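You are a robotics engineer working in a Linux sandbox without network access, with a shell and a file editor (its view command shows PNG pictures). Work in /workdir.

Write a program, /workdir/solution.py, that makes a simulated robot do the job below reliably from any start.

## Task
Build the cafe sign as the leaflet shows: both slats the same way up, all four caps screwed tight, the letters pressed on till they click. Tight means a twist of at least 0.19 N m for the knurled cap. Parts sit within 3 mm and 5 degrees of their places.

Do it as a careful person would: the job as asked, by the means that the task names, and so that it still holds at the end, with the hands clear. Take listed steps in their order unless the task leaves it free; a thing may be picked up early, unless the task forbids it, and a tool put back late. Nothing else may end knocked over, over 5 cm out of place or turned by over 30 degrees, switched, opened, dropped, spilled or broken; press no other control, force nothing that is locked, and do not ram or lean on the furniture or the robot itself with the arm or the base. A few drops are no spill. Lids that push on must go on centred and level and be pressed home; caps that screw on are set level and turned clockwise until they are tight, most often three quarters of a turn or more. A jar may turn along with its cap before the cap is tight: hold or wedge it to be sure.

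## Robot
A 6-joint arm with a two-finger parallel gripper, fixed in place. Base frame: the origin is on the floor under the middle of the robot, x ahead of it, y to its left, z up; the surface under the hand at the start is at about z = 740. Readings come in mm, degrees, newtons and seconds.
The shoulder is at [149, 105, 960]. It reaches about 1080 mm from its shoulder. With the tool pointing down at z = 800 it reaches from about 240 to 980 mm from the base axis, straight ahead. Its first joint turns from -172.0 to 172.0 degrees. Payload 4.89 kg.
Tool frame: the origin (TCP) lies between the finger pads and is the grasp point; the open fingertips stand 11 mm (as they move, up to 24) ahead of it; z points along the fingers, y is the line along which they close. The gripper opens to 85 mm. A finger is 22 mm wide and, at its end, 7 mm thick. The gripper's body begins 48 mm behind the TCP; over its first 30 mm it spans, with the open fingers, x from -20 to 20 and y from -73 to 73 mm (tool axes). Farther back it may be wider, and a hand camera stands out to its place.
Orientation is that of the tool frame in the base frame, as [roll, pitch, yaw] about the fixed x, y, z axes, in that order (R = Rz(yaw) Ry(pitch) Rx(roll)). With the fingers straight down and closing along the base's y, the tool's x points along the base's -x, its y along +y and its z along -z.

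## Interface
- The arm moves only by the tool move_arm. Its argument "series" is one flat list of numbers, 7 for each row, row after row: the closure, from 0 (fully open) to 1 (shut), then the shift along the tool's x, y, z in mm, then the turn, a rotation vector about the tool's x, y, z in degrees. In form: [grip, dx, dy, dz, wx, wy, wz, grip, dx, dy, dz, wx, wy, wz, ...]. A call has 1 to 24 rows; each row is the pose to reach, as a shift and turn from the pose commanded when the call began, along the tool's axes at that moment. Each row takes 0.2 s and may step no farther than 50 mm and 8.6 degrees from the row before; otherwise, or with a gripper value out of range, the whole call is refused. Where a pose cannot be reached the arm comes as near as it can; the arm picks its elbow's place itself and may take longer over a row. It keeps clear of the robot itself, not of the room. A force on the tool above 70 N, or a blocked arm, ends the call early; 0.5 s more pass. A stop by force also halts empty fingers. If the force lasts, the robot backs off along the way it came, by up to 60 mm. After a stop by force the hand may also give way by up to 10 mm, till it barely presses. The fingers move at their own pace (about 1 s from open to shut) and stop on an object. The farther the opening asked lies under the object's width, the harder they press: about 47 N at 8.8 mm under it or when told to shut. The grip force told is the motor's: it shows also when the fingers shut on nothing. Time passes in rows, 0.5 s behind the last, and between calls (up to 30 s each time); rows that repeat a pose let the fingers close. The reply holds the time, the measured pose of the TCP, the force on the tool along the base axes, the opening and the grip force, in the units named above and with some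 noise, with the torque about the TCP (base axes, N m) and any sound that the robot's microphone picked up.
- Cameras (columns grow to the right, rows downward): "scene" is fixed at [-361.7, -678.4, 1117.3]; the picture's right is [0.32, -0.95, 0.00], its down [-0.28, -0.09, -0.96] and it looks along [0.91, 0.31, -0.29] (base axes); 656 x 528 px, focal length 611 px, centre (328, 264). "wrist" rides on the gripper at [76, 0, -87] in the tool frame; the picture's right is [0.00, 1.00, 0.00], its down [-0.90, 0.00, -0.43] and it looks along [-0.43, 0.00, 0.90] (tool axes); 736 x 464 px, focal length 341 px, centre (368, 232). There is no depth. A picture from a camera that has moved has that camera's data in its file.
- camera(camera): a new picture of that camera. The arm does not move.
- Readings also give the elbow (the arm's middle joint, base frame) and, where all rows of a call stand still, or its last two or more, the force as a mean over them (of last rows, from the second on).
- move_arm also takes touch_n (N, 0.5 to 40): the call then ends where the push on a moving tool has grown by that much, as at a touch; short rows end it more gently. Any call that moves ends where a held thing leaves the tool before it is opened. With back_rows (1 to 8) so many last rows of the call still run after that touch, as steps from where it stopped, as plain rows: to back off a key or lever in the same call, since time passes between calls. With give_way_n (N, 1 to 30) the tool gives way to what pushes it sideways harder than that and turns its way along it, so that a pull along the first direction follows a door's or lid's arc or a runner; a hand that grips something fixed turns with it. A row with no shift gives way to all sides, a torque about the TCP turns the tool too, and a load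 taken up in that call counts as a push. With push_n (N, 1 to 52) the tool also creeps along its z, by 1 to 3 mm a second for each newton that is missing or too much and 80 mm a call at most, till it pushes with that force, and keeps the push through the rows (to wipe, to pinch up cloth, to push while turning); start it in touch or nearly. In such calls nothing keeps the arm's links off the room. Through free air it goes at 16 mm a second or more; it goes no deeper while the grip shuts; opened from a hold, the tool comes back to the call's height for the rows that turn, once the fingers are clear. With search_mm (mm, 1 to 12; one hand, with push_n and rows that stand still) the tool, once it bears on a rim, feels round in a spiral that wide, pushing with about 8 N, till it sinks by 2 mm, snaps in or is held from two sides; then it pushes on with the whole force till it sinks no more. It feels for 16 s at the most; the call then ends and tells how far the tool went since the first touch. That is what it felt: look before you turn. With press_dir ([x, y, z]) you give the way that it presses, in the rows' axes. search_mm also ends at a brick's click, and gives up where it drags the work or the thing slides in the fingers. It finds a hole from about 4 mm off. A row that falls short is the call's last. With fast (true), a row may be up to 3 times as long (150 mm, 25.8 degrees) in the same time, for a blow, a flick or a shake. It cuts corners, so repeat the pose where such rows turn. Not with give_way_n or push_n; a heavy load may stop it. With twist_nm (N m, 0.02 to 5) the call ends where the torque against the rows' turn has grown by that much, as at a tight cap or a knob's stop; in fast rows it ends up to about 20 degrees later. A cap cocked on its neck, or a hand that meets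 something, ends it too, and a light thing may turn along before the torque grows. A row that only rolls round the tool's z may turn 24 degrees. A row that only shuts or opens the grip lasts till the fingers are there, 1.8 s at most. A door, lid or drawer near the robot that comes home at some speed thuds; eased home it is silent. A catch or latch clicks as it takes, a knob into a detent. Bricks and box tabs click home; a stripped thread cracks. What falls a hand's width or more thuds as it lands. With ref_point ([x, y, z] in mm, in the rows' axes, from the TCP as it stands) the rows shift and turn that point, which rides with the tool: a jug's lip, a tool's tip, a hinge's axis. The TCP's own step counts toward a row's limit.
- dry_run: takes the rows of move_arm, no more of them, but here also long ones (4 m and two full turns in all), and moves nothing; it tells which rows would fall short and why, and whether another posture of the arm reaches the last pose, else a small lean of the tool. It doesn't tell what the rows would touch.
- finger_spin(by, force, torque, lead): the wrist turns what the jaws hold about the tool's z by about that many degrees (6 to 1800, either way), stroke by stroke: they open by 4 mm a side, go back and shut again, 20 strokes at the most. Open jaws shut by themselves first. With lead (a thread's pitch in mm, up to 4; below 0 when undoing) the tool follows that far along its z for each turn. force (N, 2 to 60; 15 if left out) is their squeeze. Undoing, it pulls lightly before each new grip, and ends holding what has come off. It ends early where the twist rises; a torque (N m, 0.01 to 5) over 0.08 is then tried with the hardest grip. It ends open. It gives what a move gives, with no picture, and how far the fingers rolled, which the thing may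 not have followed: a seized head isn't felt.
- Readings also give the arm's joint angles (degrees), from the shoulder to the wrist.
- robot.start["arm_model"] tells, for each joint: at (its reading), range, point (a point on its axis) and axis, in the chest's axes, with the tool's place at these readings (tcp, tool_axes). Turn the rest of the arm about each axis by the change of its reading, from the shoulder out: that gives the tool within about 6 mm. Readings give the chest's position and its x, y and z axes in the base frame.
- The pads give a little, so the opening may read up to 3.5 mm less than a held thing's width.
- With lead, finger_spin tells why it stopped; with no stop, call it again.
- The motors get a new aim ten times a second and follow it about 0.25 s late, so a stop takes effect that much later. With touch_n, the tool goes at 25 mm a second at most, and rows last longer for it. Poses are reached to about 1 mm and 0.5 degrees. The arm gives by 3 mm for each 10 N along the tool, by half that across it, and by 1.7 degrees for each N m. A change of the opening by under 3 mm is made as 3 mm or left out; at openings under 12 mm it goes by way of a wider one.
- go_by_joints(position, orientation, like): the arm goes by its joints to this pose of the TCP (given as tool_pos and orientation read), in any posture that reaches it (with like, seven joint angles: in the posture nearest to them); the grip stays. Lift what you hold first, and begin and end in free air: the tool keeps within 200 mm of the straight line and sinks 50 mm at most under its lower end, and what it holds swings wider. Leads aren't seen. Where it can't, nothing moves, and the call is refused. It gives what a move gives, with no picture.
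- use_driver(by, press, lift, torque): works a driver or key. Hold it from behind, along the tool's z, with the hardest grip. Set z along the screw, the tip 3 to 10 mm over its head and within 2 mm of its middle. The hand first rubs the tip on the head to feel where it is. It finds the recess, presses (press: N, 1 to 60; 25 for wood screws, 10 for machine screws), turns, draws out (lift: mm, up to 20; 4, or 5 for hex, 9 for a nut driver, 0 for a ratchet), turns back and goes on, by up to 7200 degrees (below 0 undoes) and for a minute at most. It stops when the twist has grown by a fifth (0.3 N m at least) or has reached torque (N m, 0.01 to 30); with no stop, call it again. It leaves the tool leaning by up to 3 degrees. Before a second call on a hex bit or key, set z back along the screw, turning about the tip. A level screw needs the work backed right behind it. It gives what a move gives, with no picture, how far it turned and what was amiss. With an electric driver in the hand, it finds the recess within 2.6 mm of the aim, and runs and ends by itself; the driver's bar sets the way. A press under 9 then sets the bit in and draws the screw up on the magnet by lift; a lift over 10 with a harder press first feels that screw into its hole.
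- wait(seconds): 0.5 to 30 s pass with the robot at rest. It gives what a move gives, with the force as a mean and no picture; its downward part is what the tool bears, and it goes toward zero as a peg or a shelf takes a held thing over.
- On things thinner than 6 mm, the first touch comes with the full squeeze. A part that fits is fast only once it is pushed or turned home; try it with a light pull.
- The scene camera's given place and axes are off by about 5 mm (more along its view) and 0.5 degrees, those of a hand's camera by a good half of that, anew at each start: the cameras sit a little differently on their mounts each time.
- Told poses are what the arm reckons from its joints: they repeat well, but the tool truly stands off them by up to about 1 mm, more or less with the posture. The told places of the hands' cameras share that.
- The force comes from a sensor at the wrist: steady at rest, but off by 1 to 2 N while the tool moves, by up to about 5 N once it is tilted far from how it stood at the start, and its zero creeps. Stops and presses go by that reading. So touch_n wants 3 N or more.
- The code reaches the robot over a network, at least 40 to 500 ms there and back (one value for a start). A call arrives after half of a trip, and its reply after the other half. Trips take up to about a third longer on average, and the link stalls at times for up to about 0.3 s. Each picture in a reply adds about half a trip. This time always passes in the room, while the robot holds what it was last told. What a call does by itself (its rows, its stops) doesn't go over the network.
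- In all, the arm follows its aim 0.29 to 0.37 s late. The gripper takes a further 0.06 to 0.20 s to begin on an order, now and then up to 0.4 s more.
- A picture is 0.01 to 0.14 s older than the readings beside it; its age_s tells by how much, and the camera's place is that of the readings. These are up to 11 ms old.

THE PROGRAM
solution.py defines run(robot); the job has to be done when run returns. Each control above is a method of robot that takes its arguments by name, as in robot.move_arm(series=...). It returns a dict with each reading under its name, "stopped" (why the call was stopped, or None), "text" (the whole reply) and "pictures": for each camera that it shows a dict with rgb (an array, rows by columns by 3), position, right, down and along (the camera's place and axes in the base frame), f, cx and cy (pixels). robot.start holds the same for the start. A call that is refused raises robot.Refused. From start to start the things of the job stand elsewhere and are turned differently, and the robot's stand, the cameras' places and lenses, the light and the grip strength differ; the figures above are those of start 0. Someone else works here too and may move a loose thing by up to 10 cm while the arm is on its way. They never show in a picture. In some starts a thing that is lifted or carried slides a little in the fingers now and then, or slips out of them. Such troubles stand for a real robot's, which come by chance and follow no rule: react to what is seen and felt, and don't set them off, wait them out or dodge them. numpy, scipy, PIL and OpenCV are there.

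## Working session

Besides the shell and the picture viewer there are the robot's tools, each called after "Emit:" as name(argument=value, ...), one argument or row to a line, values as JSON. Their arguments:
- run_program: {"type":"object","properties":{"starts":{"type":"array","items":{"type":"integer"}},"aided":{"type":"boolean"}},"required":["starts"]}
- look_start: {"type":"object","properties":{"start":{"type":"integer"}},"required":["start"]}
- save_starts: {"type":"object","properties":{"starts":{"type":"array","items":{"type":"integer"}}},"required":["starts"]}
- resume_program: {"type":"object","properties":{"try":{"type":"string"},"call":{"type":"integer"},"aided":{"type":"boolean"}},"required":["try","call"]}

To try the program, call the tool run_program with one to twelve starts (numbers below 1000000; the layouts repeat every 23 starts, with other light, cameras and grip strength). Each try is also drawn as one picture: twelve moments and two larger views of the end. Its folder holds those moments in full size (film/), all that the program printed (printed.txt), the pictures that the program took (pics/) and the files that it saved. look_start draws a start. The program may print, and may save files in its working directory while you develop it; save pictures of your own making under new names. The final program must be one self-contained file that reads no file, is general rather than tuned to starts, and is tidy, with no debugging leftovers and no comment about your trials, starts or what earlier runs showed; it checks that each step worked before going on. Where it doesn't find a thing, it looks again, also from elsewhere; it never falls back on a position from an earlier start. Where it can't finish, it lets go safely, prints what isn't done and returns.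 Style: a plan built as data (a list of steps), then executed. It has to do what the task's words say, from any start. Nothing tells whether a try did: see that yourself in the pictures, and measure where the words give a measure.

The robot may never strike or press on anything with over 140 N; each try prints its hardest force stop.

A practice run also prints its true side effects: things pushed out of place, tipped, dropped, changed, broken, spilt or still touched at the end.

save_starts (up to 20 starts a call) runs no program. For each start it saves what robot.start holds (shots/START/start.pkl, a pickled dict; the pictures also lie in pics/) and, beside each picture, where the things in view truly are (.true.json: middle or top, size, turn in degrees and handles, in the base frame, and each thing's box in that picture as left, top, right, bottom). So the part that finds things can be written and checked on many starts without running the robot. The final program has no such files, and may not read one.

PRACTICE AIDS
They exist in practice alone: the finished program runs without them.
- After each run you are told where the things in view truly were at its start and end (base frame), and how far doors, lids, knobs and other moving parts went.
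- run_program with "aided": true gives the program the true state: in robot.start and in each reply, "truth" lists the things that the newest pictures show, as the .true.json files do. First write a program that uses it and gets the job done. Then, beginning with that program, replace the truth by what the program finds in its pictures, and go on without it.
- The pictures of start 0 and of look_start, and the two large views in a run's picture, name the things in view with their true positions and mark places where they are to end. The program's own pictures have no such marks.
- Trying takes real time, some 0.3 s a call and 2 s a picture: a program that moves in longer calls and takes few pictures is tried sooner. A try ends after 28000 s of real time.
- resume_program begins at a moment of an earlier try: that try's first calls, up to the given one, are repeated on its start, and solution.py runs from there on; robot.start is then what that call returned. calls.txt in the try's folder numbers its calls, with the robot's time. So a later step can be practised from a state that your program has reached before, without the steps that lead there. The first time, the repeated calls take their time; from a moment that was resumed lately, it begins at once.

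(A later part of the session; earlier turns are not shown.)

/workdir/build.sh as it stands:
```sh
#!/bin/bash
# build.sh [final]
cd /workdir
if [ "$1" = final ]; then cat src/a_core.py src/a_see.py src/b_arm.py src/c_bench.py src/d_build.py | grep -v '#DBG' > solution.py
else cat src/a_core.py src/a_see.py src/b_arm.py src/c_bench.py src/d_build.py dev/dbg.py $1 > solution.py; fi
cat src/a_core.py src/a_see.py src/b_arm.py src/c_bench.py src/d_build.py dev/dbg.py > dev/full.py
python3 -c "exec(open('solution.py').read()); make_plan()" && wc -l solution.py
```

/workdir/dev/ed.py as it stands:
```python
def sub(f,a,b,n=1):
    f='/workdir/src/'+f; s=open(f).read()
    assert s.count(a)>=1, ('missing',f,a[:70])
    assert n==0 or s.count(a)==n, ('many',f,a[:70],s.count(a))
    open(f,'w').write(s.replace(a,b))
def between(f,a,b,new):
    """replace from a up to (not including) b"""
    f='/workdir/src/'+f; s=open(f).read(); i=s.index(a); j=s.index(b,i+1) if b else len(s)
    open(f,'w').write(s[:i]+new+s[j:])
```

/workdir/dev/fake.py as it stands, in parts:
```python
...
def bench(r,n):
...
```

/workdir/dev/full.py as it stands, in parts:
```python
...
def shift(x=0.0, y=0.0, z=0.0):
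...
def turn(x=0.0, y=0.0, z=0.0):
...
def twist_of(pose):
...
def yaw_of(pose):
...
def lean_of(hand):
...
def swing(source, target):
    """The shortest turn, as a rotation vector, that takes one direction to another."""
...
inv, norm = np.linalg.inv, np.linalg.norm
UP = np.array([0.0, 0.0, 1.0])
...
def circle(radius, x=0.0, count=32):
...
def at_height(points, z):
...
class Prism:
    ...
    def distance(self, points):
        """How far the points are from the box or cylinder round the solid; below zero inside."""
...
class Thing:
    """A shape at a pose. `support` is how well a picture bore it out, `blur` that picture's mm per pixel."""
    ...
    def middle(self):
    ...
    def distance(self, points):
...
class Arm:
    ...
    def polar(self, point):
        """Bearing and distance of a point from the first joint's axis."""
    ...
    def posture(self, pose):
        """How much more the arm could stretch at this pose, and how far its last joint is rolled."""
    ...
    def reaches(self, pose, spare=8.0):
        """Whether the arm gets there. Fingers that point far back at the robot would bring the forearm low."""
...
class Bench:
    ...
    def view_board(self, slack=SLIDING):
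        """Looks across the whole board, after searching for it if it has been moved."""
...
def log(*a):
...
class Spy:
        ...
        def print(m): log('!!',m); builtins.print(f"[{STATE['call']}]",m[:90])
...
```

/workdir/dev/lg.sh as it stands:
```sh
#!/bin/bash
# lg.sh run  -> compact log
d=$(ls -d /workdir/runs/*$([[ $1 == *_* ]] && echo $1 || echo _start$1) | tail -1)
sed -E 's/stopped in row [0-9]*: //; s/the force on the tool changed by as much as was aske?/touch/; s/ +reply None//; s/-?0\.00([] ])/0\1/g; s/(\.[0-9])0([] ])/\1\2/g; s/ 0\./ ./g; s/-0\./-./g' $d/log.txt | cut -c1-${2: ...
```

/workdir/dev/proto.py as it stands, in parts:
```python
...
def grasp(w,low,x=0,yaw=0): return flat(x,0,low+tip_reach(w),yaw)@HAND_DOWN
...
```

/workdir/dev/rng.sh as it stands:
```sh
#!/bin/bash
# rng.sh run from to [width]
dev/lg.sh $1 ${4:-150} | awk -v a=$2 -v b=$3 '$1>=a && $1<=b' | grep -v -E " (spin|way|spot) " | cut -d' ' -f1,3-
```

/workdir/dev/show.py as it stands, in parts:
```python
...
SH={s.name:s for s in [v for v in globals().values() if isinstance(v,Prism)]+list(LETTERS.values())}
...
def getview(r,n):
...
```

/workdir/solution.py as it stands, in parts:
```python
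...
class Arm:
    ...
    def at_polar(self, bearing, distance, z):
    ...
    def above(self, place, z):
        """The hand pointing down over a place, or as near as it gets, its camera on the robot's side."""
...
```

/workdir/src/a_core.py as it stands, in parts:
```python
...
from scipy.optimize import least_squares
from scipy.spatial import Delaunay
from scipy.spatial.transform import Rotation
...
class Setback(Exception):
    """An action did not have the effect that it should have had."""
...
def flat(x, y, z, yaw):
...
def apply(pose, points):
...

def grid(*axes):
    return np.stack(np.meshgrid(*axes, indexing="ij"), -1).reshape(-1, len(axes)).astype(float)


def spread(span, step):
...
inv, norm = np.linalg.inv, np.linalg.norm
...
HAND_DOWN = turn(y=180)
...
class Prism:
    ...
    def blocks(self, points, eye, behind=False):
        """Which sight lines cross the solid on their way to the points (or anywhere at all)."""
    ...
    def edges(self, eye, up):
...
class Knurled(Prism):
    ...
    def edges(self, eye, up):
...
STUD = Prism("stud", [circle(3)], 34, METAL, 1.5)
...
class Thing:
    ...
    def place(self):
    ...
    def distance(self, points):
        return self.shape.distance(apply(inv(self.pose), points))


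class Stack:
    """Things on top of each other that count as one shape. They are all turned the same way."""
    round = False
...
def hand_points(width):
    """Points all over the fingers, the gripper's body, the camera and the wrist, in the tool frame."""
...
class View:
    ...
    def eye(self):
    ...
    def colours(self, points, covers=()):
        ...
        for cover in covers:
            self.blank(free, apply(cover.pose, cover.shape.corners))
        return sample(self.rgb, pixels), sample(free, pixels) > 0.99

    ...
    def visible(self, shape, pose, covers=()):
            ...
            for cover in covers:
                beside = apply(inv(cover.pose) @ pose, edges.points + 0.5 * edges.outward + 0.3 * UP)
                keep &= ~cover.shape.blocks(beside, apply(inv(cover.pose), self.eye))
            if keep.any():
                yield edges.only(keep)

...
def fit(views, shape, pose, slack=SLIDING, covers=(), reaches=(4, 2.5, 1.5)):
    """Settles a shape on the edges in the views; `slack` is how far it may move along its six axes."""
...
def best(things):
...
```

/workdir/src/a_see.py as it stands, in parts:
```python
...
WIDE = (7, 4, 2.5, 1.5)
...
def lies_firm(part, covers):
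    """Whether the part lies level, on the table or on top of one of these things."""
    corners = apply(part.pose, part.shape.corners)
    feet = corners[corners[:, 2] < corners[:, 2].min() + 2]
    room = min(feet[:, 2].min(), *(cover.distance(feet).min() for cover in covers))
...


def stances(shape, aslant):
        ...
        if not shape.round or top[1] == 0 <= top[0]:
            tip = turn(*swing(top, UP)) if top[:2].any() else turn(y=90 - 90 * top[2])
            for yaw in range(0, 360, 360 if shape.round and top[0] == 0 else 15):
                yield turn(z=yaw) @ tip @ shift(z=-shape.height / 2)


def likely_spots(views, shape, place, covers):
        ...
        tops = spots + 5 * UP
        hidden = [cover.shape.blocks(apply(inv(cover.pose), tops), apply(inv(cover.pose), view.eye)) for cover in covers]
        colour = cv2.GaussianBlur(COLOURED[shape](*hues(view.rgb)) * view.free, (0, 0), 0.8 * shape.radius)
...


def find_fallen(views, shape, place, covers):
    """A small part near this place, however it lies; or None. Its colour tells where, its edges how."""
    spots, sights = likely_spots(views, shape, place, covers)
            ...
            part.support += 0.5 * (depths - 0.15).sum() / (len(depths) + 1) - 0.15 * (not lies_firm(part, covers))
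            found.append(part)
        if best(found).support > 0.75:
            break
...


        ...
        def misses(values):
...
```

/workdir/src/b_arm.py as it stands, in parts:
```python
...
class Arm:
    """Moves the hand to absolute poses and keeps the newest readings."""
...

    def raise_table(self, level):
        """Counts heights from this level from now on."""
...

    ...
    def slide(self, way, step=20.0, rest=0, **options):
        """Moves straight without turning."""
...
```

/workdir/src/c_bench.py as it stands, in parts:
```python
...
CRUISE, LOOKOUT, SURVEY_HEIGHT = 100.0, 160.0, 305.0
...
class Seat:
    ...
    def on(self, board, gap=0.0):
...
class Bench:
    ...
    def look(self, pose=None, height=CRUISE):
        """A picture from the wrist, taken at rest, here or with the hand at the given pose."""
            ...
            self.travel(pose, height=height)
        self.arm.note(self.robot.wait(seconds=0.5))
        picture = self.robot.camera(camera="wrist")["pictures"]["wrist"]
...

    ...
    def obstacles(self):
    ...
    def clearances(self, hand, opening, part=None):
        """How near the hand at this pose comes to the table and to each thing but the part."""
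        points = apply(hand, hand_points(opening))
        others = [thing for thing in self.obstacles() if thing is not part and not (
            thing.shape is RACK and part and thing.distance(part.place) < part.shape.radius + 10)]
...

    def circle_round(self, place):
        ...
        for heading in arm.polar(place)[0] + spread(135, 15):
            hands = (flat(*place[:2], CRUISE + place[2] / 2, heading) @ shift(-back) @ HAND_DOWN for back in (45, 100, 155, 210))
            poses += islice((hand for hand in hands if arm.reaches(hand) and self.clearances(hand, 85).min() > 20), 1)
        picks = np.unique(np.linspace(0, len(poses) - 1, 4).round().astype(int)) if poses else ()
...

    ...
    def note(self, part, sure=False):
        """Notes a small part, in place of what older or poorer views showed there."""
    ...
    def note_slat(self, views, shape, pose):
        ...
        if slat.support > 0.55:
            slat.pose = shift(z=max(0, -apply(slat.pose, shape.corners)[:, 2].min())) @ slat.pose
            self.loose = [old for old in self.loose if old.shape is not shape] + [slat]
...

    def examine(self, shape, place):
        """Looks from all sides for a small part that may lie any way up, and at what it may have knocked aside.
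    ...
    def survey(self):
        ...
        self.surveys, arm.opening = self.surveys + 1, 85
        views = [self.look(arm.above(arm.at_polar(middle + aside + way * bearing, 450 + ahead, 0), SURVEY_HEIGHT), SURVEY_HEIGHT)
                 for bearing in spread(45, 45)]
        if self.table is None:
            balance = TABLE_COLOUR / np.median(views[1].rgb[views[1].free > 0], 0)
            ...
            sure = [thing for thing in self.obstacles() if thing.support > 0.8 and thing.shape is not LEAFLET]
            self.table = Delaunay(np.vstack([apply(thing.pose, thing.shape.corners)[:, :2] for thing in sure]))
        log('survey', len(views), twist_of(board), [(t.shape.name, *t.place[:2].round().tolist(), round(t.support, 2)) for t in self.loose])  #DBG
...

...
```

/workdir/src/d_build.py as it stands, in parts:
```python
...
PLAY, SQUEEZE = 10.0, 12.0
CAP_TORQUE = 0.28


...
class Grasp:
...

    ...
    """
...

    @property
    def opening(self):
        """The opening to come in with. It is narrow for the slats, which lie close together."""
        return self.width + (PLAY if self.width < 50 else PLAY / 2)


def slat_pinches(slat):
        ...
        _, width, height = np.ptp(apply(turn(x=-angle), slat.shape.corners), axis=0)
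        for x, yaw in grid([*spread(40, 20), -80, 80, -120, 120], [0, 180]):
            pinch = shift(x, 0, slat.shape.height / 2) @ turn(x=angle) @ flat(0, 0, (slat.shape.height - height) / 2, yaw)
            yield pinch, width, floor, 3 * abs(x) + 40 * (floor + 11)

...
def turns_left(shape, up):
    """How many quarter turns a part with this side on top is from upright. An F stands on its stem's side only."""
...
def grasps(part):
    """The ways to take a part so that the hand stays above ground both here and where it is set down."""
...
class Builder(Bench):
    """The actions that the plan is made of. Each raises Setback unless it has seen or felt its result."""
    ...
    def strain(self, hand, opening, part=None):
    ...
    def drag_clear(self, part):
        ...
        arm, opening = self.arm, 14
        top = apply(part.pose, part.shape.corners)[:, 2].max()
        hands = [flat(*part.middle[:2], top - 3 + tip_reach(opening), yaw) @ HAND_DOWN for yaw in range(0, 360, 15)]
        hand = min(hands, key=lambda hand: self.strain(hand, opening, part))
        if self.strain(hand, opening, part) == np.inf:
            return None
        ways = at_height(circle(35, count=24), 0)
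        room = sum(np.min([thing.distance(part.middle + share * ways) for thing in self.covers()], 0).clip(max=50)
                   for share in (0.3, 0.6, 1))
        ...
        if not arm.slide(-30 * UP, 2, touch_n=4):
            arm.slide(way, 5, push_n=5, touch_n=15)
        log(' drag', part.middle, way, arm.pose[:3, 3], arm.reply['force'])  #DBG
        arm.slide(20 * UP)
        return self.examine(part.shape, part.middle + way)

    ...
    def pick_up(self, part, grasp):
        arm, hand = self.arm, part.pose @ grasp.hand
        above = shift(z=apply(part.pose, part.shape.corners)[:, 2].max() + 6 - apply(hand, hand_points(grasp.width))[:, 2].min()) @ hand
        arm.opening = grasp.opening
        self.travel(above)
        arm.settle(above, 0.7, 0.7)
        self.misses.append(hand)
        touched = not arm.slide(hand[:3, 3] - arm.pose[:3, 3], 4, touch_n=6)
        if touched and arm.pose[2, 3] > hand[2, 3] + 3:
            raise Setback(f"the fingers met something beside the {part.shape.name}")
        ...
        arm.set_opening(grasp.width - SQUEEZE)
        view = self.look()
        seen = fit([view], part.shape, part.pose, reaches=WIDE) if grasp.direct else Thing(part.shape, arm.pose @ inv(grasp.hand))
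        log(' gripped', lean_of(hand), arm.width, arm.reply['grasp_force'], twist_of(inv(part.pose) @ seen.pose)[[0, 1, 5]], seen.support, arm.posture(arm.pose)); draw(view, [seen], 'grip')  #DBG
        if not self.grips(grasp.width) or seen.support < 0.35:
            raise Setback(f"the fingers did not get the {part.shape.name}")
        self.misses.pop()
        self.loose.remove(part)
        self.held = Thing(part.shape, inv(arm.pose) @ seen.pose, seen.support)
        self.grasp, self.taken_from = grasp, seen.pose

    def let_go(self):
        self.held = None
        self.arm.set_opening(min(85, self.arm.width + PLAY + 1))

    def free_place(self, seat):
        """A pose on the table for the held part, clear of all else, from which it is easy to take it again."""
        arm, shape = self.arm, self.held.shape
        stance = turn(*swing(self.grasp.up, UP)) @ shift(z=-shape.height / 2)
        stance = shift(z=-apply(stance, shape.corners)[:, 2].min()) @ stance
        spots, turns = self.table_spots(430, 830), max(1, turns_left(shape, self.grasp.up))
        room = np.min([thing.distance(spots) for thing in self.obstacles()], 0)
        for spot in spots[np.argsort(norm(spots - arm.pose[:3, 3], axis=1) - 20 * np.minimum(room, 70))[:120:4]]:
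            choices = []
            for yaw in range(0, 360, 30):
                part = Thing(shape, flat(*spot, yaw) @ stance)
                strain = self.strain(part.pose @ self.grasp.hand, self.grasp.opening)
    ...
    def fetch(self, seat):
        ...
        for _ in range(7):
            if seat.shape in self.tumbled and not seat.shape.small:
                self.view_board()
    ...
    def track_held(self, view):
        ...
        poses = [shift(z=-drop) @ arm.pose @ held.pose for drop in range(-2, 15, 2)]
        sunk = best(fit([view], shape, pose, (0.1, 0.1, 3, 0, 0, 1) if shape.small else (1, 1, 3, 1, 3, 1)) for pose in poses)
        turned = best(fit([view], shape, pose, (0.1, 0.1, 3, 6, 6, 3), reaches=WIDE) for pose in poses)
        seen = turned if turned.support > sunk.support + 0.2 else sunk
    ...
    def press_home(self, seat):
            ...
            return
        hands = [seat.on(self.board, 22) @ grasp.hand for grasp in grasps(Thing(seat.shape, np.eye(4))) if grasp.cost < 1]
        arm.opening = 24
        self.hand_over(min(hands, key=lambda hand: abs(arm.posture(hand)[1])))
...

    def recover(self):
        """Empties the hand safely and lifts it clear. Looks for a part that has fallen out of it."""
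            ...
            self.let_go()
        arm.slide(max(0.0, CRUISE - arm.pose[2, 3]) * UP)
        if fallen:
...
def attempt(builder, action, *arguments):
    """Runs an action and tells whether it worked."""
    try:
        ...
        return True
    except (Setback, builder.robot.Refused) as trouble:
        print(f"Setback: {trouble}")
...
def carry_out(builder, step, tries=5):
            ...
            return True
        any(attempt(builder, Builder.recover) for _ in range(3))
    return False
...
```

```bash
cd /workdir && export OMP_NUM_THREADS=1 OPENBLAS_NUM_THREADS=1 && cat > dev/t28.py <<'E'
exec(open('dev/fake.py').read())
r,n='157',160
b=bench(r,n); V=[getview(r,k) for k in range(n-3,n+1)]; b.circle_round=lambda p:V
p=b.examine(SH['letter F'],np.array([497.9,439.1,7.5]))
print(p.middle,p.pose[2,:3],yaw_of(p.pose),b.arm.polar(p.middle),b.arm.shoulder)
print('board',twist_of(b.board), [(t.shape.name,round(float(t.distance(p.middle)))) for t in b.obstacles() if t.distance(p.middle)<120])
G=sorted(grasps(p),key=lambda g:g.cost)
print(len(G))
for g in G:
    if turns_left(p.shape,g.up)<2:
        h=p.pose@g.hand
        print(round(g.cost),g.width,g.up.round(1),round(lean_of(h)),b.arm.reaches(h),b.arm.reaches(shift(z=90)@h),np.round(b.arm.posture(h)),round(b.clearances(h,g.opening,p).min(),1))
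seat=b.seats[p.shape]
g=b.plan_grasp(p,seat); print('chosen',g.cost,g.up,lean_of(p.pose@g.hand))
b.loose.remove(p); b.held=Thing(p.shape,inv(g.hand)); b.grasp=g; b.taken_from=p.pose; b.arm.pose=p.pose@g.hand
t=time.time(); q=b.free_place(seat); print(q is b.taken_from, q[:3,3], time.time()-t)
print(turn(*swing(g.up,UP)))
E
python3 dev/t28.py
```

```text
0 0s p0  examine letter F [497.90 439.10 7.50] [[498.00 439.15 7.54] [0.01 0.00 -1.00] 1.15]
[498.   439.15   7.54] [ 0.01  0.   -1.  ] 178.73938027956095 (np.float64(45.08128986841335), np.float64(620.028937860349)) [ 60.2   0.1 219.9]
board [391.11 508.57   0.     0.     0.    47.84] [('board', 41), ('teal slat', 67), ('letter F', -8)]
60
1379 40 [ 1. -0. -0.] 60 True True [382. 149.] -1.7
1384 40 [1. 0. 0.] 30 True True [386. -38.] 0.3
1390 40 [ 1. -0. -0.] 52 True True [394. 146.] -2.2
1392 40 [1. 0. 0.] 37 True True [395. -38.] -4.1
chosen 2625.934346596061 [-0. -0. -1.] 0.3297517245680126
True [498.05 439.14  15.04] 0.044820547103881836
[[1. 0. 0. 0.]
 [0. 1. 0. 0.]
 [0. 0. 1. 0.]
 [0. 0. 0. 1.]]
```

```bash
cd /workdir && d=$(ls -d runs/029_start132); ls $d; dev/lg.sh 029_start132 190 | grep -n -E "examine cap|gripped|force above|Setback|set down" | tail -32 | cut -c1-200; cat dev/dbg.py
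```

```text
calls.txt
draws.pkl
film
film.png
log.txt
pics
printed.txt
solution.py
views.pkl
324:760 1767s p181  examine cap [461.23 477.49 30] None
325:773 1798s p185  examine cap [527.51 538.37 30] None
326:786 1829s p189  examine cap [442.96 630.44 30] None
327:799 1861s p193  examine cap [545.78 385.43 30] [[561.31 442.51 27.13] [-.13 -.08 -.99] .73]
331:815 1900s p197  examine cap [536.57 417.76 27.13] [[595.41 409.81 51.35] [0.01 -.01 1.0] .96]
334:820 1913s p198  gripped 7.59 24.8 41.4 [-.13 -.12 .32] 1.0 [286.09 25.35]
336:821 1918s p198 !! Setback: the arm was stopped on its way (the held thing left the tool; the commanded pose is now the measured one)
337:839 1952s p203  examine cap [531.97 331.61 15.0] None
338:852 1983s p207  examine cap [651.0 349.0 0] [[610.6 394.08 51.21] [-.01 -.01 1.0] .93]
340:865 2014s p211  examine cap [610.6 394.08 51.21] [[610.58 394.05 51.61] [0.01 -.01 1.0] .96]
343:870 2028s p212  gripped 7.45 24.8 42.2 [0.16 .36 -.11] 1.0 [280.87 26.64]
345:871 2034s p212 !! Setback: the arm was stopped on its way (out of reach)
347:873 2040s p212 !! Setback: the arm was stopped on its way (the force on the tool passed its limit at 100 N (the readings are from after the stop); the commanded pose is now the measured one)
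349:875 2046s p212 !! Setback: the arm was stopped on its way (the force on the tool passed its limit at 78 N (the readings are from after the stop); the commanded pose is now the measured one)
351:877 2052s p212 !! Setback: the arm was stopped on its way (the force on the tool passed its limit at 70 N (the readings are from after the stop); the commanded pose is now the measured one)
358:910 2119s p223  examine cap [720.06 -266.42 8.0] None
359:925 2154s p228  examine cap [720.06 -266.42 0] None
360:938 2187s p232  examine cap [473.89 609.64 8.0] [[471.74 608.03 12.14] [1.0 0 -.08] .72]
363:944 2202s p233  gripped 10.72 24.8 41.7 [0.07 .12 -.14] 1.0 [198.5 -10.96]
365:946 2210s p233  set down [0.34 -.32 -.35 -.08 -.12 0] [462.03 652.87 12.5] .10
366:959 2236s p237  examine cap [455.9 647.72 12.5] [[456.56 645.86 12.31] [1.0 0 -.02] .81]
369:965 2250s p238  gripped 38.62 24.4 41.9 [-.15 -.53 .02] 1.0 [311.17 -5.17]
371:967 2261s p238  set down [0.66 .04 .81 -.12 -.2 -.04] [455.9 647.72 0] 52.30
372:981 2290s p242  examine cap [455.9 647.72 8.0] [[455.39 647.85 8.64] [-.01 -.05 1.0] .92]
375:986 2303s p243  gripped 0 24.8 41.2 [0.17 1.3 0] .96 [167.33 1.48]
376:987 2306s p243 !! Setback: test drop cap
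377:1005 2341s p248  examine cap [535.85 407.2 30] None
378:1018 2371s p252  examine cap [478.84 518.44 30] [[519.53 546.71 30.56] [1.0 0 .02] .77]
380:1031 2402s p256  examine cap [519.53 546.71 30.56] [[518.61 547.53 31.21] [1.0 0 .01] .73]
384:1033 2413s p256 !! Setback: the fingers met something beside the cap
386:1048 2443s p260  examine cap [518.61 547.53 31.21] [[520.43 545.67 30.39] [1.0 0 0] .78]
390:1050 2453s p260 !! Setback: the fingers met something beside the cap


def overlay(view,items,zoom=3,crop=None,covers=(),im=None):
    if im is None: im=cv2.resize(np.clip(view.rgb[:,:,::-1]+(1-view.free[...,None])*[25,0,0],0,255).astype('u1'),None,fx=zoom,fy=zoom,interpolation=cv2.INTER_CUBIC)
    allp=[]
    for shape,pose in items:
        for e in view.visible(shape,pose,covers):
            px=view.project(apply(pose,e.points)); q,n,f=view.match(e,pose,1.5); ok=f&(norm(q-px,axis=1)<1)
            for p,o in zip(px,ok): cv2.circle(im,tuple(int(v) for v in (p+.5)*zoom),2,(0,255,0) if o else (255,0,255),-1)
            allp.append(px)
    if crop and allp:
        c=np.vstack(allp); c=(c.min(0)+c.max(0))/2*zoom
        im=cv2.getRectSubPix(im,(crop,crop),(float(int(c[0]))+.5,float(int(c[1]))+.5))
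    elif crop: im=cv2.resize(im,(crop,crop))
    return im
def tile(L,n):
    L=list(L); L+=[L[0]*0]*(-len(L)%n)
    return np.vstack([np.hstack(L[i:i+n]) for i in range(0,len(L),n)])
import pickle,builtins
np.set_printoptions(suppress=True,precision=2,linewidth=250)
STATE=dict(call=0,t=0,pic=0,view=None,im=None,truth=None,live=False)
def fmt(x):
    if isinstance(x,(float,np.floating)): return f'{x:.2f}'
    if isinstance(x,(list,tuple,np.ndarray)): return '['+' '.join(fmt(v) for v in x)+']'
    return str(x)
def log(*a):
    line=f"{STATE['call']} {STATE['t']:.0f}s p{STATE['pic']} "+' '.join(fmt(x) for x in a)
    if STATE['live']: open('log.txt','a').write(line+'\n')
    else: builtins.print(line)
def keep(picture,bench):
    STATE['pic']+=1; p=dict(picture); p['png']=cv2.imencode('.jpg',p.pop('rgb'),[1,98,cv2.IMWRITE_JPEG_SAMPLING_FACTOR,cv2.IMWRITE_JPEG_SAMPLING_FACTOR_444])[1]
    pickle.dump(dict(pic=p,tool=bench.arm.pose,width=bench.arm.width,camera=bench.camera,gain=bench.gain,board=bench.board,truth=STATE['truth'],held=bench.held and (bench.held.shape.name,bench.held.pose),things=[(t.shape.name,t.pose) for t in (bench.obstacles() if bench.board is not None else [])]),open('views.pkl','ab'))
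def draw(view,things,tag,covers=(),off=0):
    if STATE['live']: pickle.dump((STATE['pic']+off,tag,[(t.shape.name,t.pose) for t in things],[(t.shape.name,t.pose) for t in covers]),open('draws.pkl','ab'))
class Spy:
    def __init__(s,r):
        global print
        s.r=r; STATE['live']=True
        def print(m): log('!!',m); builtins.print(f"[{STATE['call']}]",m[:90])
    def __getattr__(s,n):
        v=getattr(s.r,n)
        if n in('start','Refused'): return v
        def call(**k):
            STATE['call']+=1; r=v(**k); STATE['t']=r.get('time_s',STATE['t']); STATE['truth']=r.get('truth'); return r
        return call
```

```bash
cd /workdir && dev/rng.sh 029_start132 816 823 220;  dev/rng.sh 029_start132 866 873 220; dev/rng.sh 029_start132 1031 1034 220; sed -n '818,823p;869,873p' runs/029_start132/calls.txt | cut -c1-260; python3 dev/show.py 2 1 029_start132:253 029_start132:255 >/dev/null; python3 -c "
import cv2; im=cv2.imread('/workdir/dev/a.jpg'); print(im.shape); cv2.imwrite('/workdir/dev/a.jpg',cv2.resize(im,None,fx=1100/im.shape[1],fy=1100/im.shape[1],interpolation=cv2.INTER_AREA))"
```

```text
820 p198  gripped 7.59 24.8 41.4 [-.13 -.12 .32] 1.0 [286.09 25.35]
821 p198 the held thing left the tool; the commanded pose is  [650.8 349.0 839.1] [-.2 .9 -.6] [-.14 -.03 -.05] 13.10
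870 p212  gripped 7.45 24.8 42.2 [0.16 .36 -.11] 1.0 [280.87 26.64]
871 p212    short [675.1 326.4 67.84] [672.44 327.16 44.22] [260.89 3.28] [16.7 37.9 0 94.1 139.7 89.6 -3.2]
873 p212 the force on the tool passed its limit at 100 N (the [671.4 327.4 807.9] [-.7 -2.2 -4.5] [-.04 .02 -.08] 24.40
1031 p256  examine cap [519.53 546.71 30.56] [[518.61 547.53 31.21] [1.0 0 .01] .73]
1033 p256 touch [515.3 548.2 800.8] [0.5 0 1.5] [-.08 -.02 -.05] 34.70
1033 p256 !! Setback: the fingers met something beside the cap
818 1911.7 s move_arm
819 1913.0 s wait
820 1913.4 s camera
821 1917.8 s move_arm
822 1919.7 s wait
823 1921.5 s move_arm
869 2027.5 s wait
870 2028.0 s camera
871 2033.6 s move_arm
872 2035.5 s wait
873 2039.6 s move_arm
(928, 2944, 3)
```

View /workdir/dev/a.jpg

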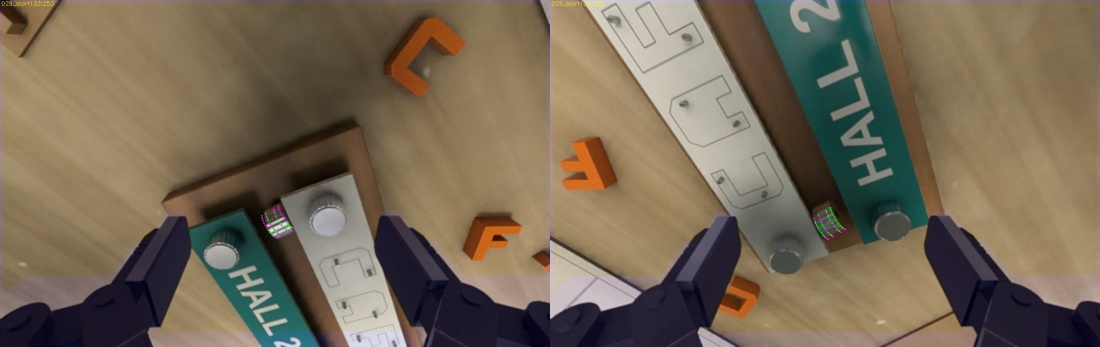

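```bash
cd /workdir && cp -r src src_029 && cat > /tmp/e.py <<'E'
exec(open('/workdir/dev/ed.py').read())
sub('a_core.py','''def grid(*axes):''','''def upturn(side):
    """The shortest turn that puts this side of a thing on top."""
    return turn(*swing(side, UP)) if norm(side[:2]) > 1e-6 else turn(y=180 * (side[2] < 0))


def grid(*axes):''')
sub('a_see.py','''            tip = turn(*swing(top, UP)) if top[:2].any() else turn(y=90 - 90 * top[2])
''','')
sub('a_see.py','turn(z=yaw) @ tip @','turn(z=yaw) @ upturn(top) @')
sub('d_build.py','turn(*swing(self.grasp.up, UP)) @ shift','upturn(self.grasp.up) @ shift')
sub('a_see.py','''            found.append(part)
        if best(found).support > 0.75:''','''            if all(cover.shape is STUD or cover.distance(part.middle) > 1 for cover in covers):
                found.append(part)
        if found and best(found).support > 0.75:''')
sub('a_see.py','''    """A small part near this place, however it lies; or None. Its colour tells where, its edges how."""''',
'''    """A small part near this place that is none of the covers; or None. Its colour tells where, its edges how."""''')
sub('c_bench.py','''        """How near the hand at this pose comes to the table and to each thing but the part."""
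        points = apply(hand, hand_points(opening))
''','''        """How near the hand comes, on its way down to this pose, to the table and to each thing but the part."""
        points = apply(hand, hand_points(opening))
        tips = points[points[:, 2] < points[:, 2].min() + 10]
        points = np.vstack([points, *(tips + z * UP for z in range(4, 30, 4))])
''')
sub('b_arm.py','''    def raise_table(self, level):''','''    def rest(self, seconds=0.5):
        """Stands still, and gives the weight that the hand feels meanwhile."""
        self.note(self.robot.wait(seconds=seconds))
        return -self.reply["force"][2]

    def raise_table(self, level):''')
sub('c_bench.py','self.arm.note(self.robot.wait(seconds=0.5))','self.arm.rest()')
sub('d_build.py','''        self.misses.append(hand)
''','''        self.misses.append(hand)
        tare = arm.rest()
''')
sub('d_build.py','''        self.misses.pop()
        self.loose.remove(part)
        self.held = Thing(part.shape, inv(arm.pose) @ seen.pose, seen.support)
        self.grasp, self.taken_from = grasp, seen.pose
''','''        self.loose.remove(part)
        self.held = Thing(part.shape, inv(arm.pose) @ seen.pose, seen.support)
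        self.grasp, self.taken_from = grasp, seen.pose
        self.lift_free(tare)
        self.misses.pop()

    def lift_free(self, tare):
        """Lifts the gripped part a little, and leaves it if something heavier hangs on it."""
        arm, start = self.arm, self.arm.pose[2, 3]
        arm.slide(12 * UP, 4, touch_n=15)
        weight = arm.rest() - tare
        log(' weight', self.held.shape.name, weight, arm.reply['wrist_torque'])  #DBG
        if not self.grips(self.grasp.width):
            raise Setback(f"the {self.held.shape.name} has slipped out of the fingers")
        if weight > HEAVIEST_PART:
            arm.slide((start - arm.pose[2, 3]) * UP, 2)
            self.let_go()
            raise Setback("the gripped part does not come free")
''')
sub('d_build.py','CAP_TORQUE = 0.28','CAP_TORQUE = 0.28\nHEAVIEST_PART = 2.5')
between('d_build.py','    def recover(self):','        arm.slide(max(0.0, CRUISE','''    def recover(self, on_the_spot):
        """Empties the hand safely and lifts it clear. Looks for a part that has fallen out of it."""
        arm = self.arm
        arm.rest(1.0)
        fallen = self.held and not self.grips(self.grasp.width)
        if self.seat and self.seat not in self.fitted:
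            self.tumbled.add(self.seat.shape)
        if fallen or not self.held:
            self.let_go()
        elif on_the_spot:
            arm.slide(-arm.pose[2, 3] * UP, 3, touch_n=4)
            self.let_go()
        else:
            self.set_down(self.seat)
''')
sub('d_build.py','any(attempt(builder, Builder.recover) for _ in range(3))','any(attempt(builder, Builder.recover, on_the_spot) for on_the_spot in (False, True, True))')
sub('d_build.py','tries=5','tries=8')
E
python3 /tmp/e.py && ./build.sh && export OMP_NUM_THREADS=1 OPENBLAS_NUM_THREADS=1 && python3 dev/t28.py | tail -8
cat > dev/t29.py <<'E'
exec(open('dev/fake.py').read())
for r,n,sh,P in (('029_start132',193,'cap',[545.78,385.43,30]),('029_start132',197,'cap',[536.57,417.76,27.13]),('029_start132',256,'cap',[519.53,546.71,30.56]),('029_start132',260,'cap',[518.61,547.53,31.21])):
    b=bench(r,n); V=[getview(r,k) for k in range(n-3,n+1)]; b.circle_round=lambda p:V
    t=time.time(); p=b.examine(SH[sh],np.array(P,float)); print(r,n,p and (p.shape.name,p.middle,p.support),round(time.time()-t,1))
    print('  truth',[(x.get('name'),x.get('middle')) for x in (V[-1].d['truth'] or []) if 'cap' in str(x.get('name'))])
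    if p:
        t=time.time(); g=b.plan_grasp(p,b.seats[p.shape]); print('   grasp',g and (lean_of(p.pose@g.hand),g.width,g.up,g.cost,g.direct,twist_of(inv(b.board)@p.pose@g.hand@HAND_DOWN)),round(time.time()-t,1))
        print('   in board',apply(inv(b.board),p.middle))
E
python3 dev/t29.py
cat > /tmp/w.py <<'E'

def run(robot):
    a=Arm(robot); a.opening=13
    print(a.rest(), a.reply['wrist_torque'])
    for k in range(3):
        a.slide(6*UP,3,touch_n=15); print(a.pose[2,3], a.rest(), a.reply['force'], a.reply['wrist_torque'], a.width)
E
./build.sh /tmp/w.py
```

```text
1876 solution.py
1390 40 [ 1. -0. -0.] 52 True True [394. 146.] -2.2
1392 40 [1. 0. 0.] 37 True True [395. -38.] -4.1
chosen 2625.934346596061 [-0. -0. -1.] 0.3297517245680126
False [531.11 428.57  15.  ] 0.6173293590545654
[[1. 0. 0. 0.]
 [0. 1. 0. 0.]
 [0. 0. 1. 0.]
 [0. 0. 0. 1.]]
0 0s p0  examine cap [545.78 385.43 30.00] [[561.34 442.57 27.15] [-0.12 -0.08 -0.99] 0.69]
029_start132 193 ('cap', array([561.34, 442.57,  27.15]), np.float64(0.6918742544949055)) 2.0
  truth [('knurled cap', None), ('knurled cap', None), ('knurled cap', None), ('knurled cap', None)]
   grasp (np.float64(23.679780638127255), np.float64(25.000000000000004), array([-0., -0., -1.]), np.float64(3432.9053157963244), np.False_, array([ 93.2 ,  -1.27,  49.26,  15.13, -23.11, 107.34])) 1.9
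   in board [93.44  5.11 27.15]
0 0s p0  examine cap [536.57 417.76 27.13] [[595.39 409.80 51.35] [0.01 -0.01 1.00] 0.96]
029_start132 197 ('cap', array([595.39, 409.8 ,  51.35]), np.float64(0.9617834394904459)) 1.6
  truth [('knurled cap', None), ('knurled cap', None), ('knurled cap', None), ('knurled cap', None)]
   grasp (np.float64(7.522316092210218), np.float64(25.000000000000004), array([0., 0., 1.]), np.float64(701.1578033896556), np.False_, array([140.68,   5.94,  71.57,   5.83,  -6.2 ,  97.33])) 1.5
   in board [140.61   8.02  51.35]
0 0s p0  examine cap [519.53 546.71 30.56] [[518.82 547.77 31.09] [1.00 0.00 0.03] 0.74]
029_start132 256 ('cap', array([518.82, 547.77,  31.09]), np.float64(0.7377071854850602)) 2.1
  truth [('knurled cap', None), ('knurled cap', None), ('knurled cap', None), ('knurled cap', None)]
   grasp (np.float64(13.660056028171596), np.float64(25.000000000000004), array([ 0.98, -0.17, -0.  ]), np.float64(2190.356411417061), np.False_, array([-135.12,    0.97,   49.74,    0.68,  -15.58,  100.52])) 0.4
   in board [-132.86    3.97   31.09]
0 0s p0  examine cap [518.61 547.53 31.21] [[520.53 545.72 30.42] [1.00 0.00 0.01] 0.80]
029_start132 260 ('cap', array([520.53, 545.72,  30.42]), np.float64(0.8004843627493228)) 1.1
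  truth [('knurled cap', None), ('knurled cap', None), ('knurled cap', None), ('knurled cap', None)]
   grasp (np.float64(21.159146532487398), np.float64(25.000000000000004), array([ 0.94, -0.34, -0.  ]), np.float64(2248.135189099427), np.False_, array([-135.85,    5.84,   51.08,  -20.76,  -11.63,   94.34])) 0.3
   in board [-130.26    4.55   30.42]
1882 solution.py
```

Emit:
resume_program(
  try="029_start132",
  call=820,
  aided=true,
)

```text
start 132: the program ran to its end; ended at 1924 s after 7 calls; force stops 0; side effects: cs cap2 is still touched; cs cap1 does not stay where it was left; picture: runs/030_start132/film.png
truly, at the start (base frame, mm): sign backboard middle [509.0, 526.0, 766.0], turned -41.0 degrees; sign spacer middle [514.0, 161.0, 750.0], turned -70.0 degrees; sign spacer middle [608.0, 123.0, 750.0], turned -119.0 degrees; sign spacer middle [687.0, 346.0, 750.0], turned 20.0 degrees; sign spacer middle [622.0, 289.0, 750.0], turned -19.0 degrees; teal arrow slat middle [315.0, 810.0, 758.0], turned 41.0 degrees; white letter slat middle [402.0, 764.0, 761.0], turned 45.0 degrees; knurled cap middle [793.0, 204.0, 748.0], turned -120.0 degrees; knurled cap middle [726.0, 314.0, 748.0], turned 158.0 degrees; knurled cap middle [548.0, 201.0, 748.0], turned 129.0 degrees; knurled cap middle [914.0, 306.0, 748.0], turned 44.0 degrees; raised f letter middle [720.0, 524.0, 747.0], turned 6.0 degrees; raised e letter middle [804.0, 509.0, 747.0], turned 147.0 degrees; raised c letter middle [604.0, 670.0, 747.0], turned -27.0 degrees; raised a letter middle [903.0, 435.0, 747.0], turned -88.0 degrees
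truly, at the end (base frame, mm): sign backboard middle [483.0, 492.0, 776.0], turned -53.0 degrees; sign spacer middle [533.0, 360.0, 785.0], turned -14.0 degrees; sign spacer middle [596.0, 408.0, 785.0], turned 78.0 degrees; teal arrow slat middle [450.0, 468.0, 790.0], turned -53.0 degrees; white letter slat middle [515.0, 516.0, 793.0], turned -53.0 degrees; knurled cap middle [433.0, 625.0, 793.0], turned 156.0 degrees; knurled cap middle [473.0, 494.0, 780.0], turned -52.0 degrees; knurled cap middle [596.0, 409.0, 808.0], turned 136.0 degrees; knurled cap middle [369.0, 576.0, 793.0], turned -58.0 degrees; raised f letter middle [720.0, 524.0, 747.0], turned 6.0 degrees; raised e letter middle [804.0, 509.0, 747.0], turned 147.0 degrees; raised c letter middle [604.0, 670.0, 747.0], turned -27.0 degrees; raised a letter middle [903.0, 435.0, 747.0], turned -88.0 degrees; sign leaflet middle [805.0, 715.0, 873.0], turned -43.0 degrees
-0.1 [0.05, 0.03, 0.15]
74.39999999999998 8.3 [-2.2, 2.2, -8.3] [-0.27, -0.07, -0.02] 24.8
82.0 8.4 [-2.4, 2.3, -8.4] [-0.31, -0.15, -0.04] 24.8
88.29999999999995 7.9 [-1.4, 0.9, -7.9] [-0.26, -0.2, 0.0] 25.3
```

```bash
cd /workdir && dev/rng.sh 029_start132 795 816 200; grep -h " drag " runs/02[89]*/log.txt | cut -c1-170; cat > dev/t30.py <<'E'
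exec(open('dev/fake.py').read())
for n in (193,194):
    d=getview('029_start132',n).d; print(n,twist_of(d['board']),[{k:v for k,v in x.items() if k!='box'} for x in d['truth'] if 'board' in x['name']])
E
python3 dev/t30.py
```

```text
799 p193  examine cap [545.78 385.43 30] [[561.31 442.51 27.13] [-.13 -.08 -.99] .73]
799 p193 forced drag
801 p193 touch [560.8 442.5 806.9] [-.4 -.1 .3] [0.03 -.04 -.03] 14.50
802 p193  drag [561.31 442.51 27.13] [-24.75 -24.75 0] [538.5 419.9 63.74] [6.7 5.7 5.4]
815 p197  examine cap [536.57 417.76 27.13] [[595.41 409.81 51.35] [0.01 -.01 1.0] .96]
97 208s p28  drag [505.85 429.08 28.29] [-24.75 -24.75 0.00] [480.90 404.10 61.24] [0.40 0.50 -0.20]
355 748s p89  drag [580.87 465.75 27.79] [-24.75 -24.75 0.00] [560.00 441.90 63.34] [6.70 6.20 3.70]
574 1324s p137  drag [651.93 298.75 12.46] [-30.31 -17.50 0.00] [622.20 281.20 48.24] [-0.90 2.50 5.40]
802 1874s p193  drag [561.31 442.51 27.13] [-24.75 -24.75 0.00] [538.50 419.90 63.74] [6.70 5.70 5.40]
313 636s p79  drag [555.31 51.23 27.04] [-35.00 0.00 0.00] [520.20 51.60 58.18] [0.60 0.10 0.50]
561 1224s p124  drag [425.31 -87.85 12.49] [-33.81 9.06 0.00] [391.80 -78.00 48.08] [0.10 0.30 1.90]
245 466s p65  drag [484.06 288.68 7.05] [-30.31 -17.50 0.00] [453.80 271.80 40.02] [2.70 2.40 5.50]
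995 2108s p220  drag [744.12 440.34 7.62] [-30.31 -17.50 0.00] [715.90 423.10 38.82] [1.50 2.50 5.20]
728 1677s p162  drag [600.35 517.68 7.82] [17.50 -30.31 0.00] [617.30 488.10 39.79] [-0.60 2.00 5.30]
873 2000s p192  drag [405.16 705.37 20.15] [-24.75 -24.75 0.00] [381.20 681.10 64.99] [1.70 1.40 5.10]
614 1161s p117  drag [446.46 483.73 50.18] [24.75 -24.75 0.00] [470.80 459.00 80.11] [0.10 -0.20 0.60]
651 1239s p126  drag [473.42 454.12 15.04] [24.75 -24.75 0.00] [479.80 448.50 61.81] [-0.90 -0.20 2.90]
667 1277s p130  drag [474.16 453.04 14.88] [24.75 -24.75 0.00] [482.40 445.70 62.61] [-1.60 0.10 2.80]
683 1311s p134  drag [473.88 452.13 14.82] [24.75 -24.75 0.00] [482.10 444.00 62.91] [-0.80 -0.20 3.10]
699 1344s p138  drag [473.43 451.88 15.04] [24.75 -24.75 0.00] [479.50 445.90 61.91] [-1.70 0.30 3.90]
715 1378s p142  drag [473.87 450.60 14.75] [24.75 -24.75 0.00] [481.00 443.10 62.11] [-1.30 0.10 3.40]
731 1412s p146  drag [474.38 449.49 14.74] [17.50 -30.31 0.00] [491.30 419.80 64.01] [-1.10 1.20 5.90]
914 1933s p201  drag [605.98 405.86 8.18] [-30.31 -17.50 0.00] [577.10 389.20 40.07] [2.70 0.90 4.20]
193 [494.37 507.93   0.     0.     0.   -47.43] [{'name': 'sign backboard', 'centre': [494.0, 509.0, 766.0], 'size': [350.0, 170.0, 52.0], 'yaw': -47.0, 'tilt': 0, 'foot_top_z': [740.0, 792.0]}]
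194 [494.37 507.93   0.     0.     0.   -47.43] [{'name': 'sign backboard', 'centre': [482.0, 493.0, 766.0], 'size': [350.0, 170.0, 52.0], 'yaw': -53.0, 'tilt': 0, 'foot_top_z': [740.0, 792.0]}]
```

```bash
cd /workdir && cat > /tmp/e.py <<'E'
exec(open('/workdir/dev/ed.py').read())
between('d_build.py','''        if self.strain(hand, opening, part) == np.inf:
            return None
        ways =''','''        room = sum(np.min([thing.distance(part.middle + share''','''        ways = np.array([way for way in at_height(circle(35, count=24), 0) if all(
            self.strain(shift(*share * way) @ hand, opening, part) < np.inf for share in (0, 0.3, 0.6, 1))])
        if not len(ways):
            return None
''')
sub('d_build.py','push_n=5, touch_n=15','push_n=5, touch_n=6')
sub('d_build.py','''        arm.slide(20 * UP)
        return self.examine(part.shape, part.middle + way)''','''        place = np.r_[arm.pose[:2, 3], part.middle[2]]
        self.view_board()
        return self.examine(part.shape, place)''')
sub('d_build.py','if seat.shape in self.tumbled and not seat.shape.small:','if seat.shape in self.tumbled:')
sub('d_build.py','HEAVIEST_PART = 2.5','HEAVIEST_PART = 4.0')
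E
python3 /tmp/e.py && ./build.sh dev/stress.py; awk 'length>120 && !/#DBG/ {print FILENAME":"FNR": "length}' src/*.py; python3 -m pyflakes dev/full.py 2>&1 | head
```

```text
1905 solution.py
src/a_see.py:212: 121
src/c_bench.py:95: 129
src/c_bench.py:190: 129
src/d_build.py:36: 122
src/d_build.py:198: 136
src/d_build.py:211: 130
src/d_build.py:300: 126
src/d_build.py:414: 122
python3.13: No module named pyflakes
```

```bash
cd /workdir && cat > /tmp/e.py <<'E'
exec(open('/workdir/dev/ed.py').read())
sub('a_core.py','''        return self.shape.distance(apply(inv(self.pose), points))
''','''        return self.shape.distance(apply(inv(self.pose), points))

    def hides(self, points, eye):
        return self.shape.blocks(apply(inv(self.pose), points), apply(inv(self.pose), eye))
''')
sub('a_core.py','''    @property
    def standing(self):''','''    @property
    def corners(self):
        return apply(self.pose, self.shape.corners)

    @property
    def standing(self):''')
sub('a_core.py','''                beside = apply(inv(cover.pose) @ pose, edges.points + 0.5 * edges.outward + 0.3 * UP)
                keep &= ~cover.shape.blocks(beside, apply(inv(cover.pose), self.eye))
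''','''                keep &= ~cover.hides(apply(pose, edges.points + 0.5 * edges.outward + 0.3 * UP), self.eye)
''')
sub('a_core.py','apply(cover.pose, cover.shape.corners)','cover.corners')
sub('a_see.py','[cover.shape.blocks(apply(inv(cover.pose), tops), apply(inv(cover.pose), view.eye)) for cover in covers]','[cover.hides(tops, view.eye) for cover in covers]')
sub('a_see.py','apply(thing.pose, thing.shape.corners)','thing.corners')
sub('a_see.py','''    corners = apply(part.pose, part.shape.corners)
    feet = corners[corners[:, 2] < corners[:, 2].min() + 2]''','''    feet = part.corners[part.corners[:, 2] < part.corners[:, 2].min() + 2]''')
sub('c_bench.py','apply(thing.pose, thing.shape.corners)','thing.corners')
sub('c_bench.py','apply(slat.pose, shape.corners)','slat.corners')
sub('c_bench.py','''            hands = (flat(*place[:2], CRUISE + place[2] / 2, heading) @ shift(-back) @ HAND_DOWN for back in (45, 100, 155, 210))
''','''            over = flat(*place[:2], CRUISE + place[2] / 2, heading)
            hands = (over @ shift(-back) @ HAND_DOWN for back in (45, 100, 155, 210))
''')
sub('c_bench.py','''        views = [self.look(arm.above(arm.at_polar(middle + aside + way * bearing, 450 + ahead, 0), SURVEY_HEIGHT), SURVEY_HEIGHT)
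                 for bearing in spread(45, 45)]
''','''        places = [arm.at_polar(middle + aside + way * bearing, 450 + ahead, 0) for bearing in spread(45, 45)]
        views = [self.look(arm.above(place, SURVEY_HEIGHT), SURVEY_HEIGHT) for place in places]
''')
sub('d_build.py','''        for x, yaw in grid([*spread(40, 20), -80, 80, -120, 120], [0, 180]):
            pinch = shift(x, 0, slat.shape.height / 2) @ turn(x=angle) @ flat(0, 0, (slat.shape.height - height) / 2, yaw)
            yield pinch, width, floor,''','''        across = shift(z=slat.shape.height / 2) @ turn(x=angle) @ shift(z=(slat.shape.height - height) / 2)
        for x, yaw in grid([*spread(40, 20), -80, 80, -120, 120], [0, 180]):
            yield across @ flat(x, 0, 0, yaw), width, floor,''')
sub('d_build.py','''        above = shift(z=apply(part.pose, part.shape.corners)[:, 2].max() + 6 - apply(hand, hand_points(grasp.width))[:, 2].min()) @ hand
''','''        above = shift(z=part.corners[:, 2].max() + 6 - apply(hand, hand_points(grasp.width))[:, 2].min()) @ hand
''')
sub('d_build.py','apply(part.pose, part.shape.corners)','part.corners')
sub('d_build.py','''        view = self.look()
        seen = fit([view], part.shape, part.pose, reaches=WIDE) if grasp.direct else Thing(part.shape, arm.pose @ inv(grasp.hand))
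''','''        view, seen = self.look(), Thing(part.shape, arm.pose @ inv(grasp.hand))
        if grasp.direct:
            seen = fit([view], part.shape, part.pose, reaches=WIDE)
''')
sub('d_build.py','''        sunk = best(fit([view], shape, pose, (0.1, 0.1, 3, 0, 0, 1) if shape.small else (1, 1, 3, 1, 3, 1)) for pose in poses)
''','''        slack = (0.1, 0.1, 3, 0, 0, 1) if shape.small else (1, 1, 3, 1, 3, 1)
        sunk = best(fit([view], shape, pose, slack) for pose in poses)
''')
sub('d_build.py','''        hands = [seat.on(self.board, 22) @ grasp.hand for grasp in grasps(Thing(seat.shape, np.eye(4))) if grasp.cost < 1]
''','''        upright = [grasp for grasp in grasps(Thing(seat.shape, np.eye(4))) if grasp.cost < 1]
        hands = [seat.on(self.board, 22) @ grasp.hand for grasp in upright]
''')
sub('d_build.py','''    """Runs an action and tells whether it worked."""''','''    """Runs an action and tells whether it worked. A fit to too few sightings ends in a ValueError or a QhullError."""''')
sub('d_build.py','except (Setback, builder.robot.Refused) as','except (Setback, builder.robot.Refused, ValueError, QhullError) as')
sub('a_core.py','import Delaunay','import Delaunay, QhullError')
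E
python3 /tmp/e.py && ./build.sh final && awk 'length>120 {print FILENAME":"FNR": "length}' solution.py; cat > dev/unused.py <<'E'
import ast,re,collections
s=open('solution.py').read(); c=collections.Counter(re.findall(r'[A-Za-z_]\w*',s)); t=ast.parse(s)
for n in ast.walk(t):
    names=[]
    if isinstance(n,(ast.FunctionDef,ast.ClassDef)): names=[n.name]
    elif isinstance(n,(ast.Import,ast.ImportFrom)): names=[a.asname or a.name for a in n.names]
    elif isinstance(n,ast.Name) and isinstance(n.ctx,ast.Store): names=[n.id]
    elif isinstance(n,ast.Attribute) and isinstance(n.ctx,ast.Store): names=[n.attr]
    for k in names:
        if c[k]==1: print('once',k,n.lineno)
    if isinstance(n,ast.FunctionDef):
        st={x.id for x in ast.walk(n) if isinstance(x,ast.Name) and isinstance(x.ctx,ast.Store)}|{a.arg for a in n.args.args}
        ld={x.id for x in ast.walk(n) if isinstance(x,ast.Name) and isinstance(x.ctx,ast.Load)}
        u=st-ld-{'_','self'}
        if u: print('unused in',n.name,u)
E
python3 dev/unused.py; ./build.sh dev/stress.py; export OMP_NUM_THREADS=1 OPENBLAS_NUM_THREADS=1; python3 dev/t27.py | cut -c1-150 | head -12
```

```text
1811 solution.py
unused in edges {'up'}
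unused in support {'normals'}
1914 solution.py
0 0s p0  examine letter C [803.79 83.29 15.00] None
141 176 None 0.4
   near [('letter E', array([779.,  77.,   0.]), np.float64(1.0))]
0 0s p0  examine letter C [768.10 104.60 0.00] [[770.37 49.65 12.86] [-0.06 0.09 -0.99] 0.94]
141 180 ('letter C', array([770.57,  50.45,  20.32, 172.22,  25.6 ,  -3.6 ]), np.float64(0.9428571428571428)) 2.2
   grasp (np.float64(32.1962300776421), 32, array([-0.,  1., -0.]), np.float64(2135.796542015546), np.False_) 0.1
   near [('letter E', array([778.,  75.,   0.]), np.float64(1.0)), ('letter C', array([771.,  50.,  20.]), np.float64(0.94))]
0 0s p0  examine letter F [715.00 416.00 15.00] None
146 117 None 3.3
   near []
0 0s p0  examine letter F [476.00 405.00 15.00] [[479.83 420.26 21.96] [0.75 0.67 0.01] 0.66]
146 128 ('letter F', array([486.22, 416.32,  21.88,   8.39, -94.19, -57.18]), np.float64(0.660377358490566)) 7.3Traceback (most recent call last):
  File "/workdir/dev/t27.py", line 3, in <module>
    b=bench(r,n); V=[getview(r,k) for k in range(n-3,n+1)]; b.circle_round=lambda p:V
  File "<string>", line 7, in bench
  File "<string>", line 15, in getview
IndexError: list index out of range
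```

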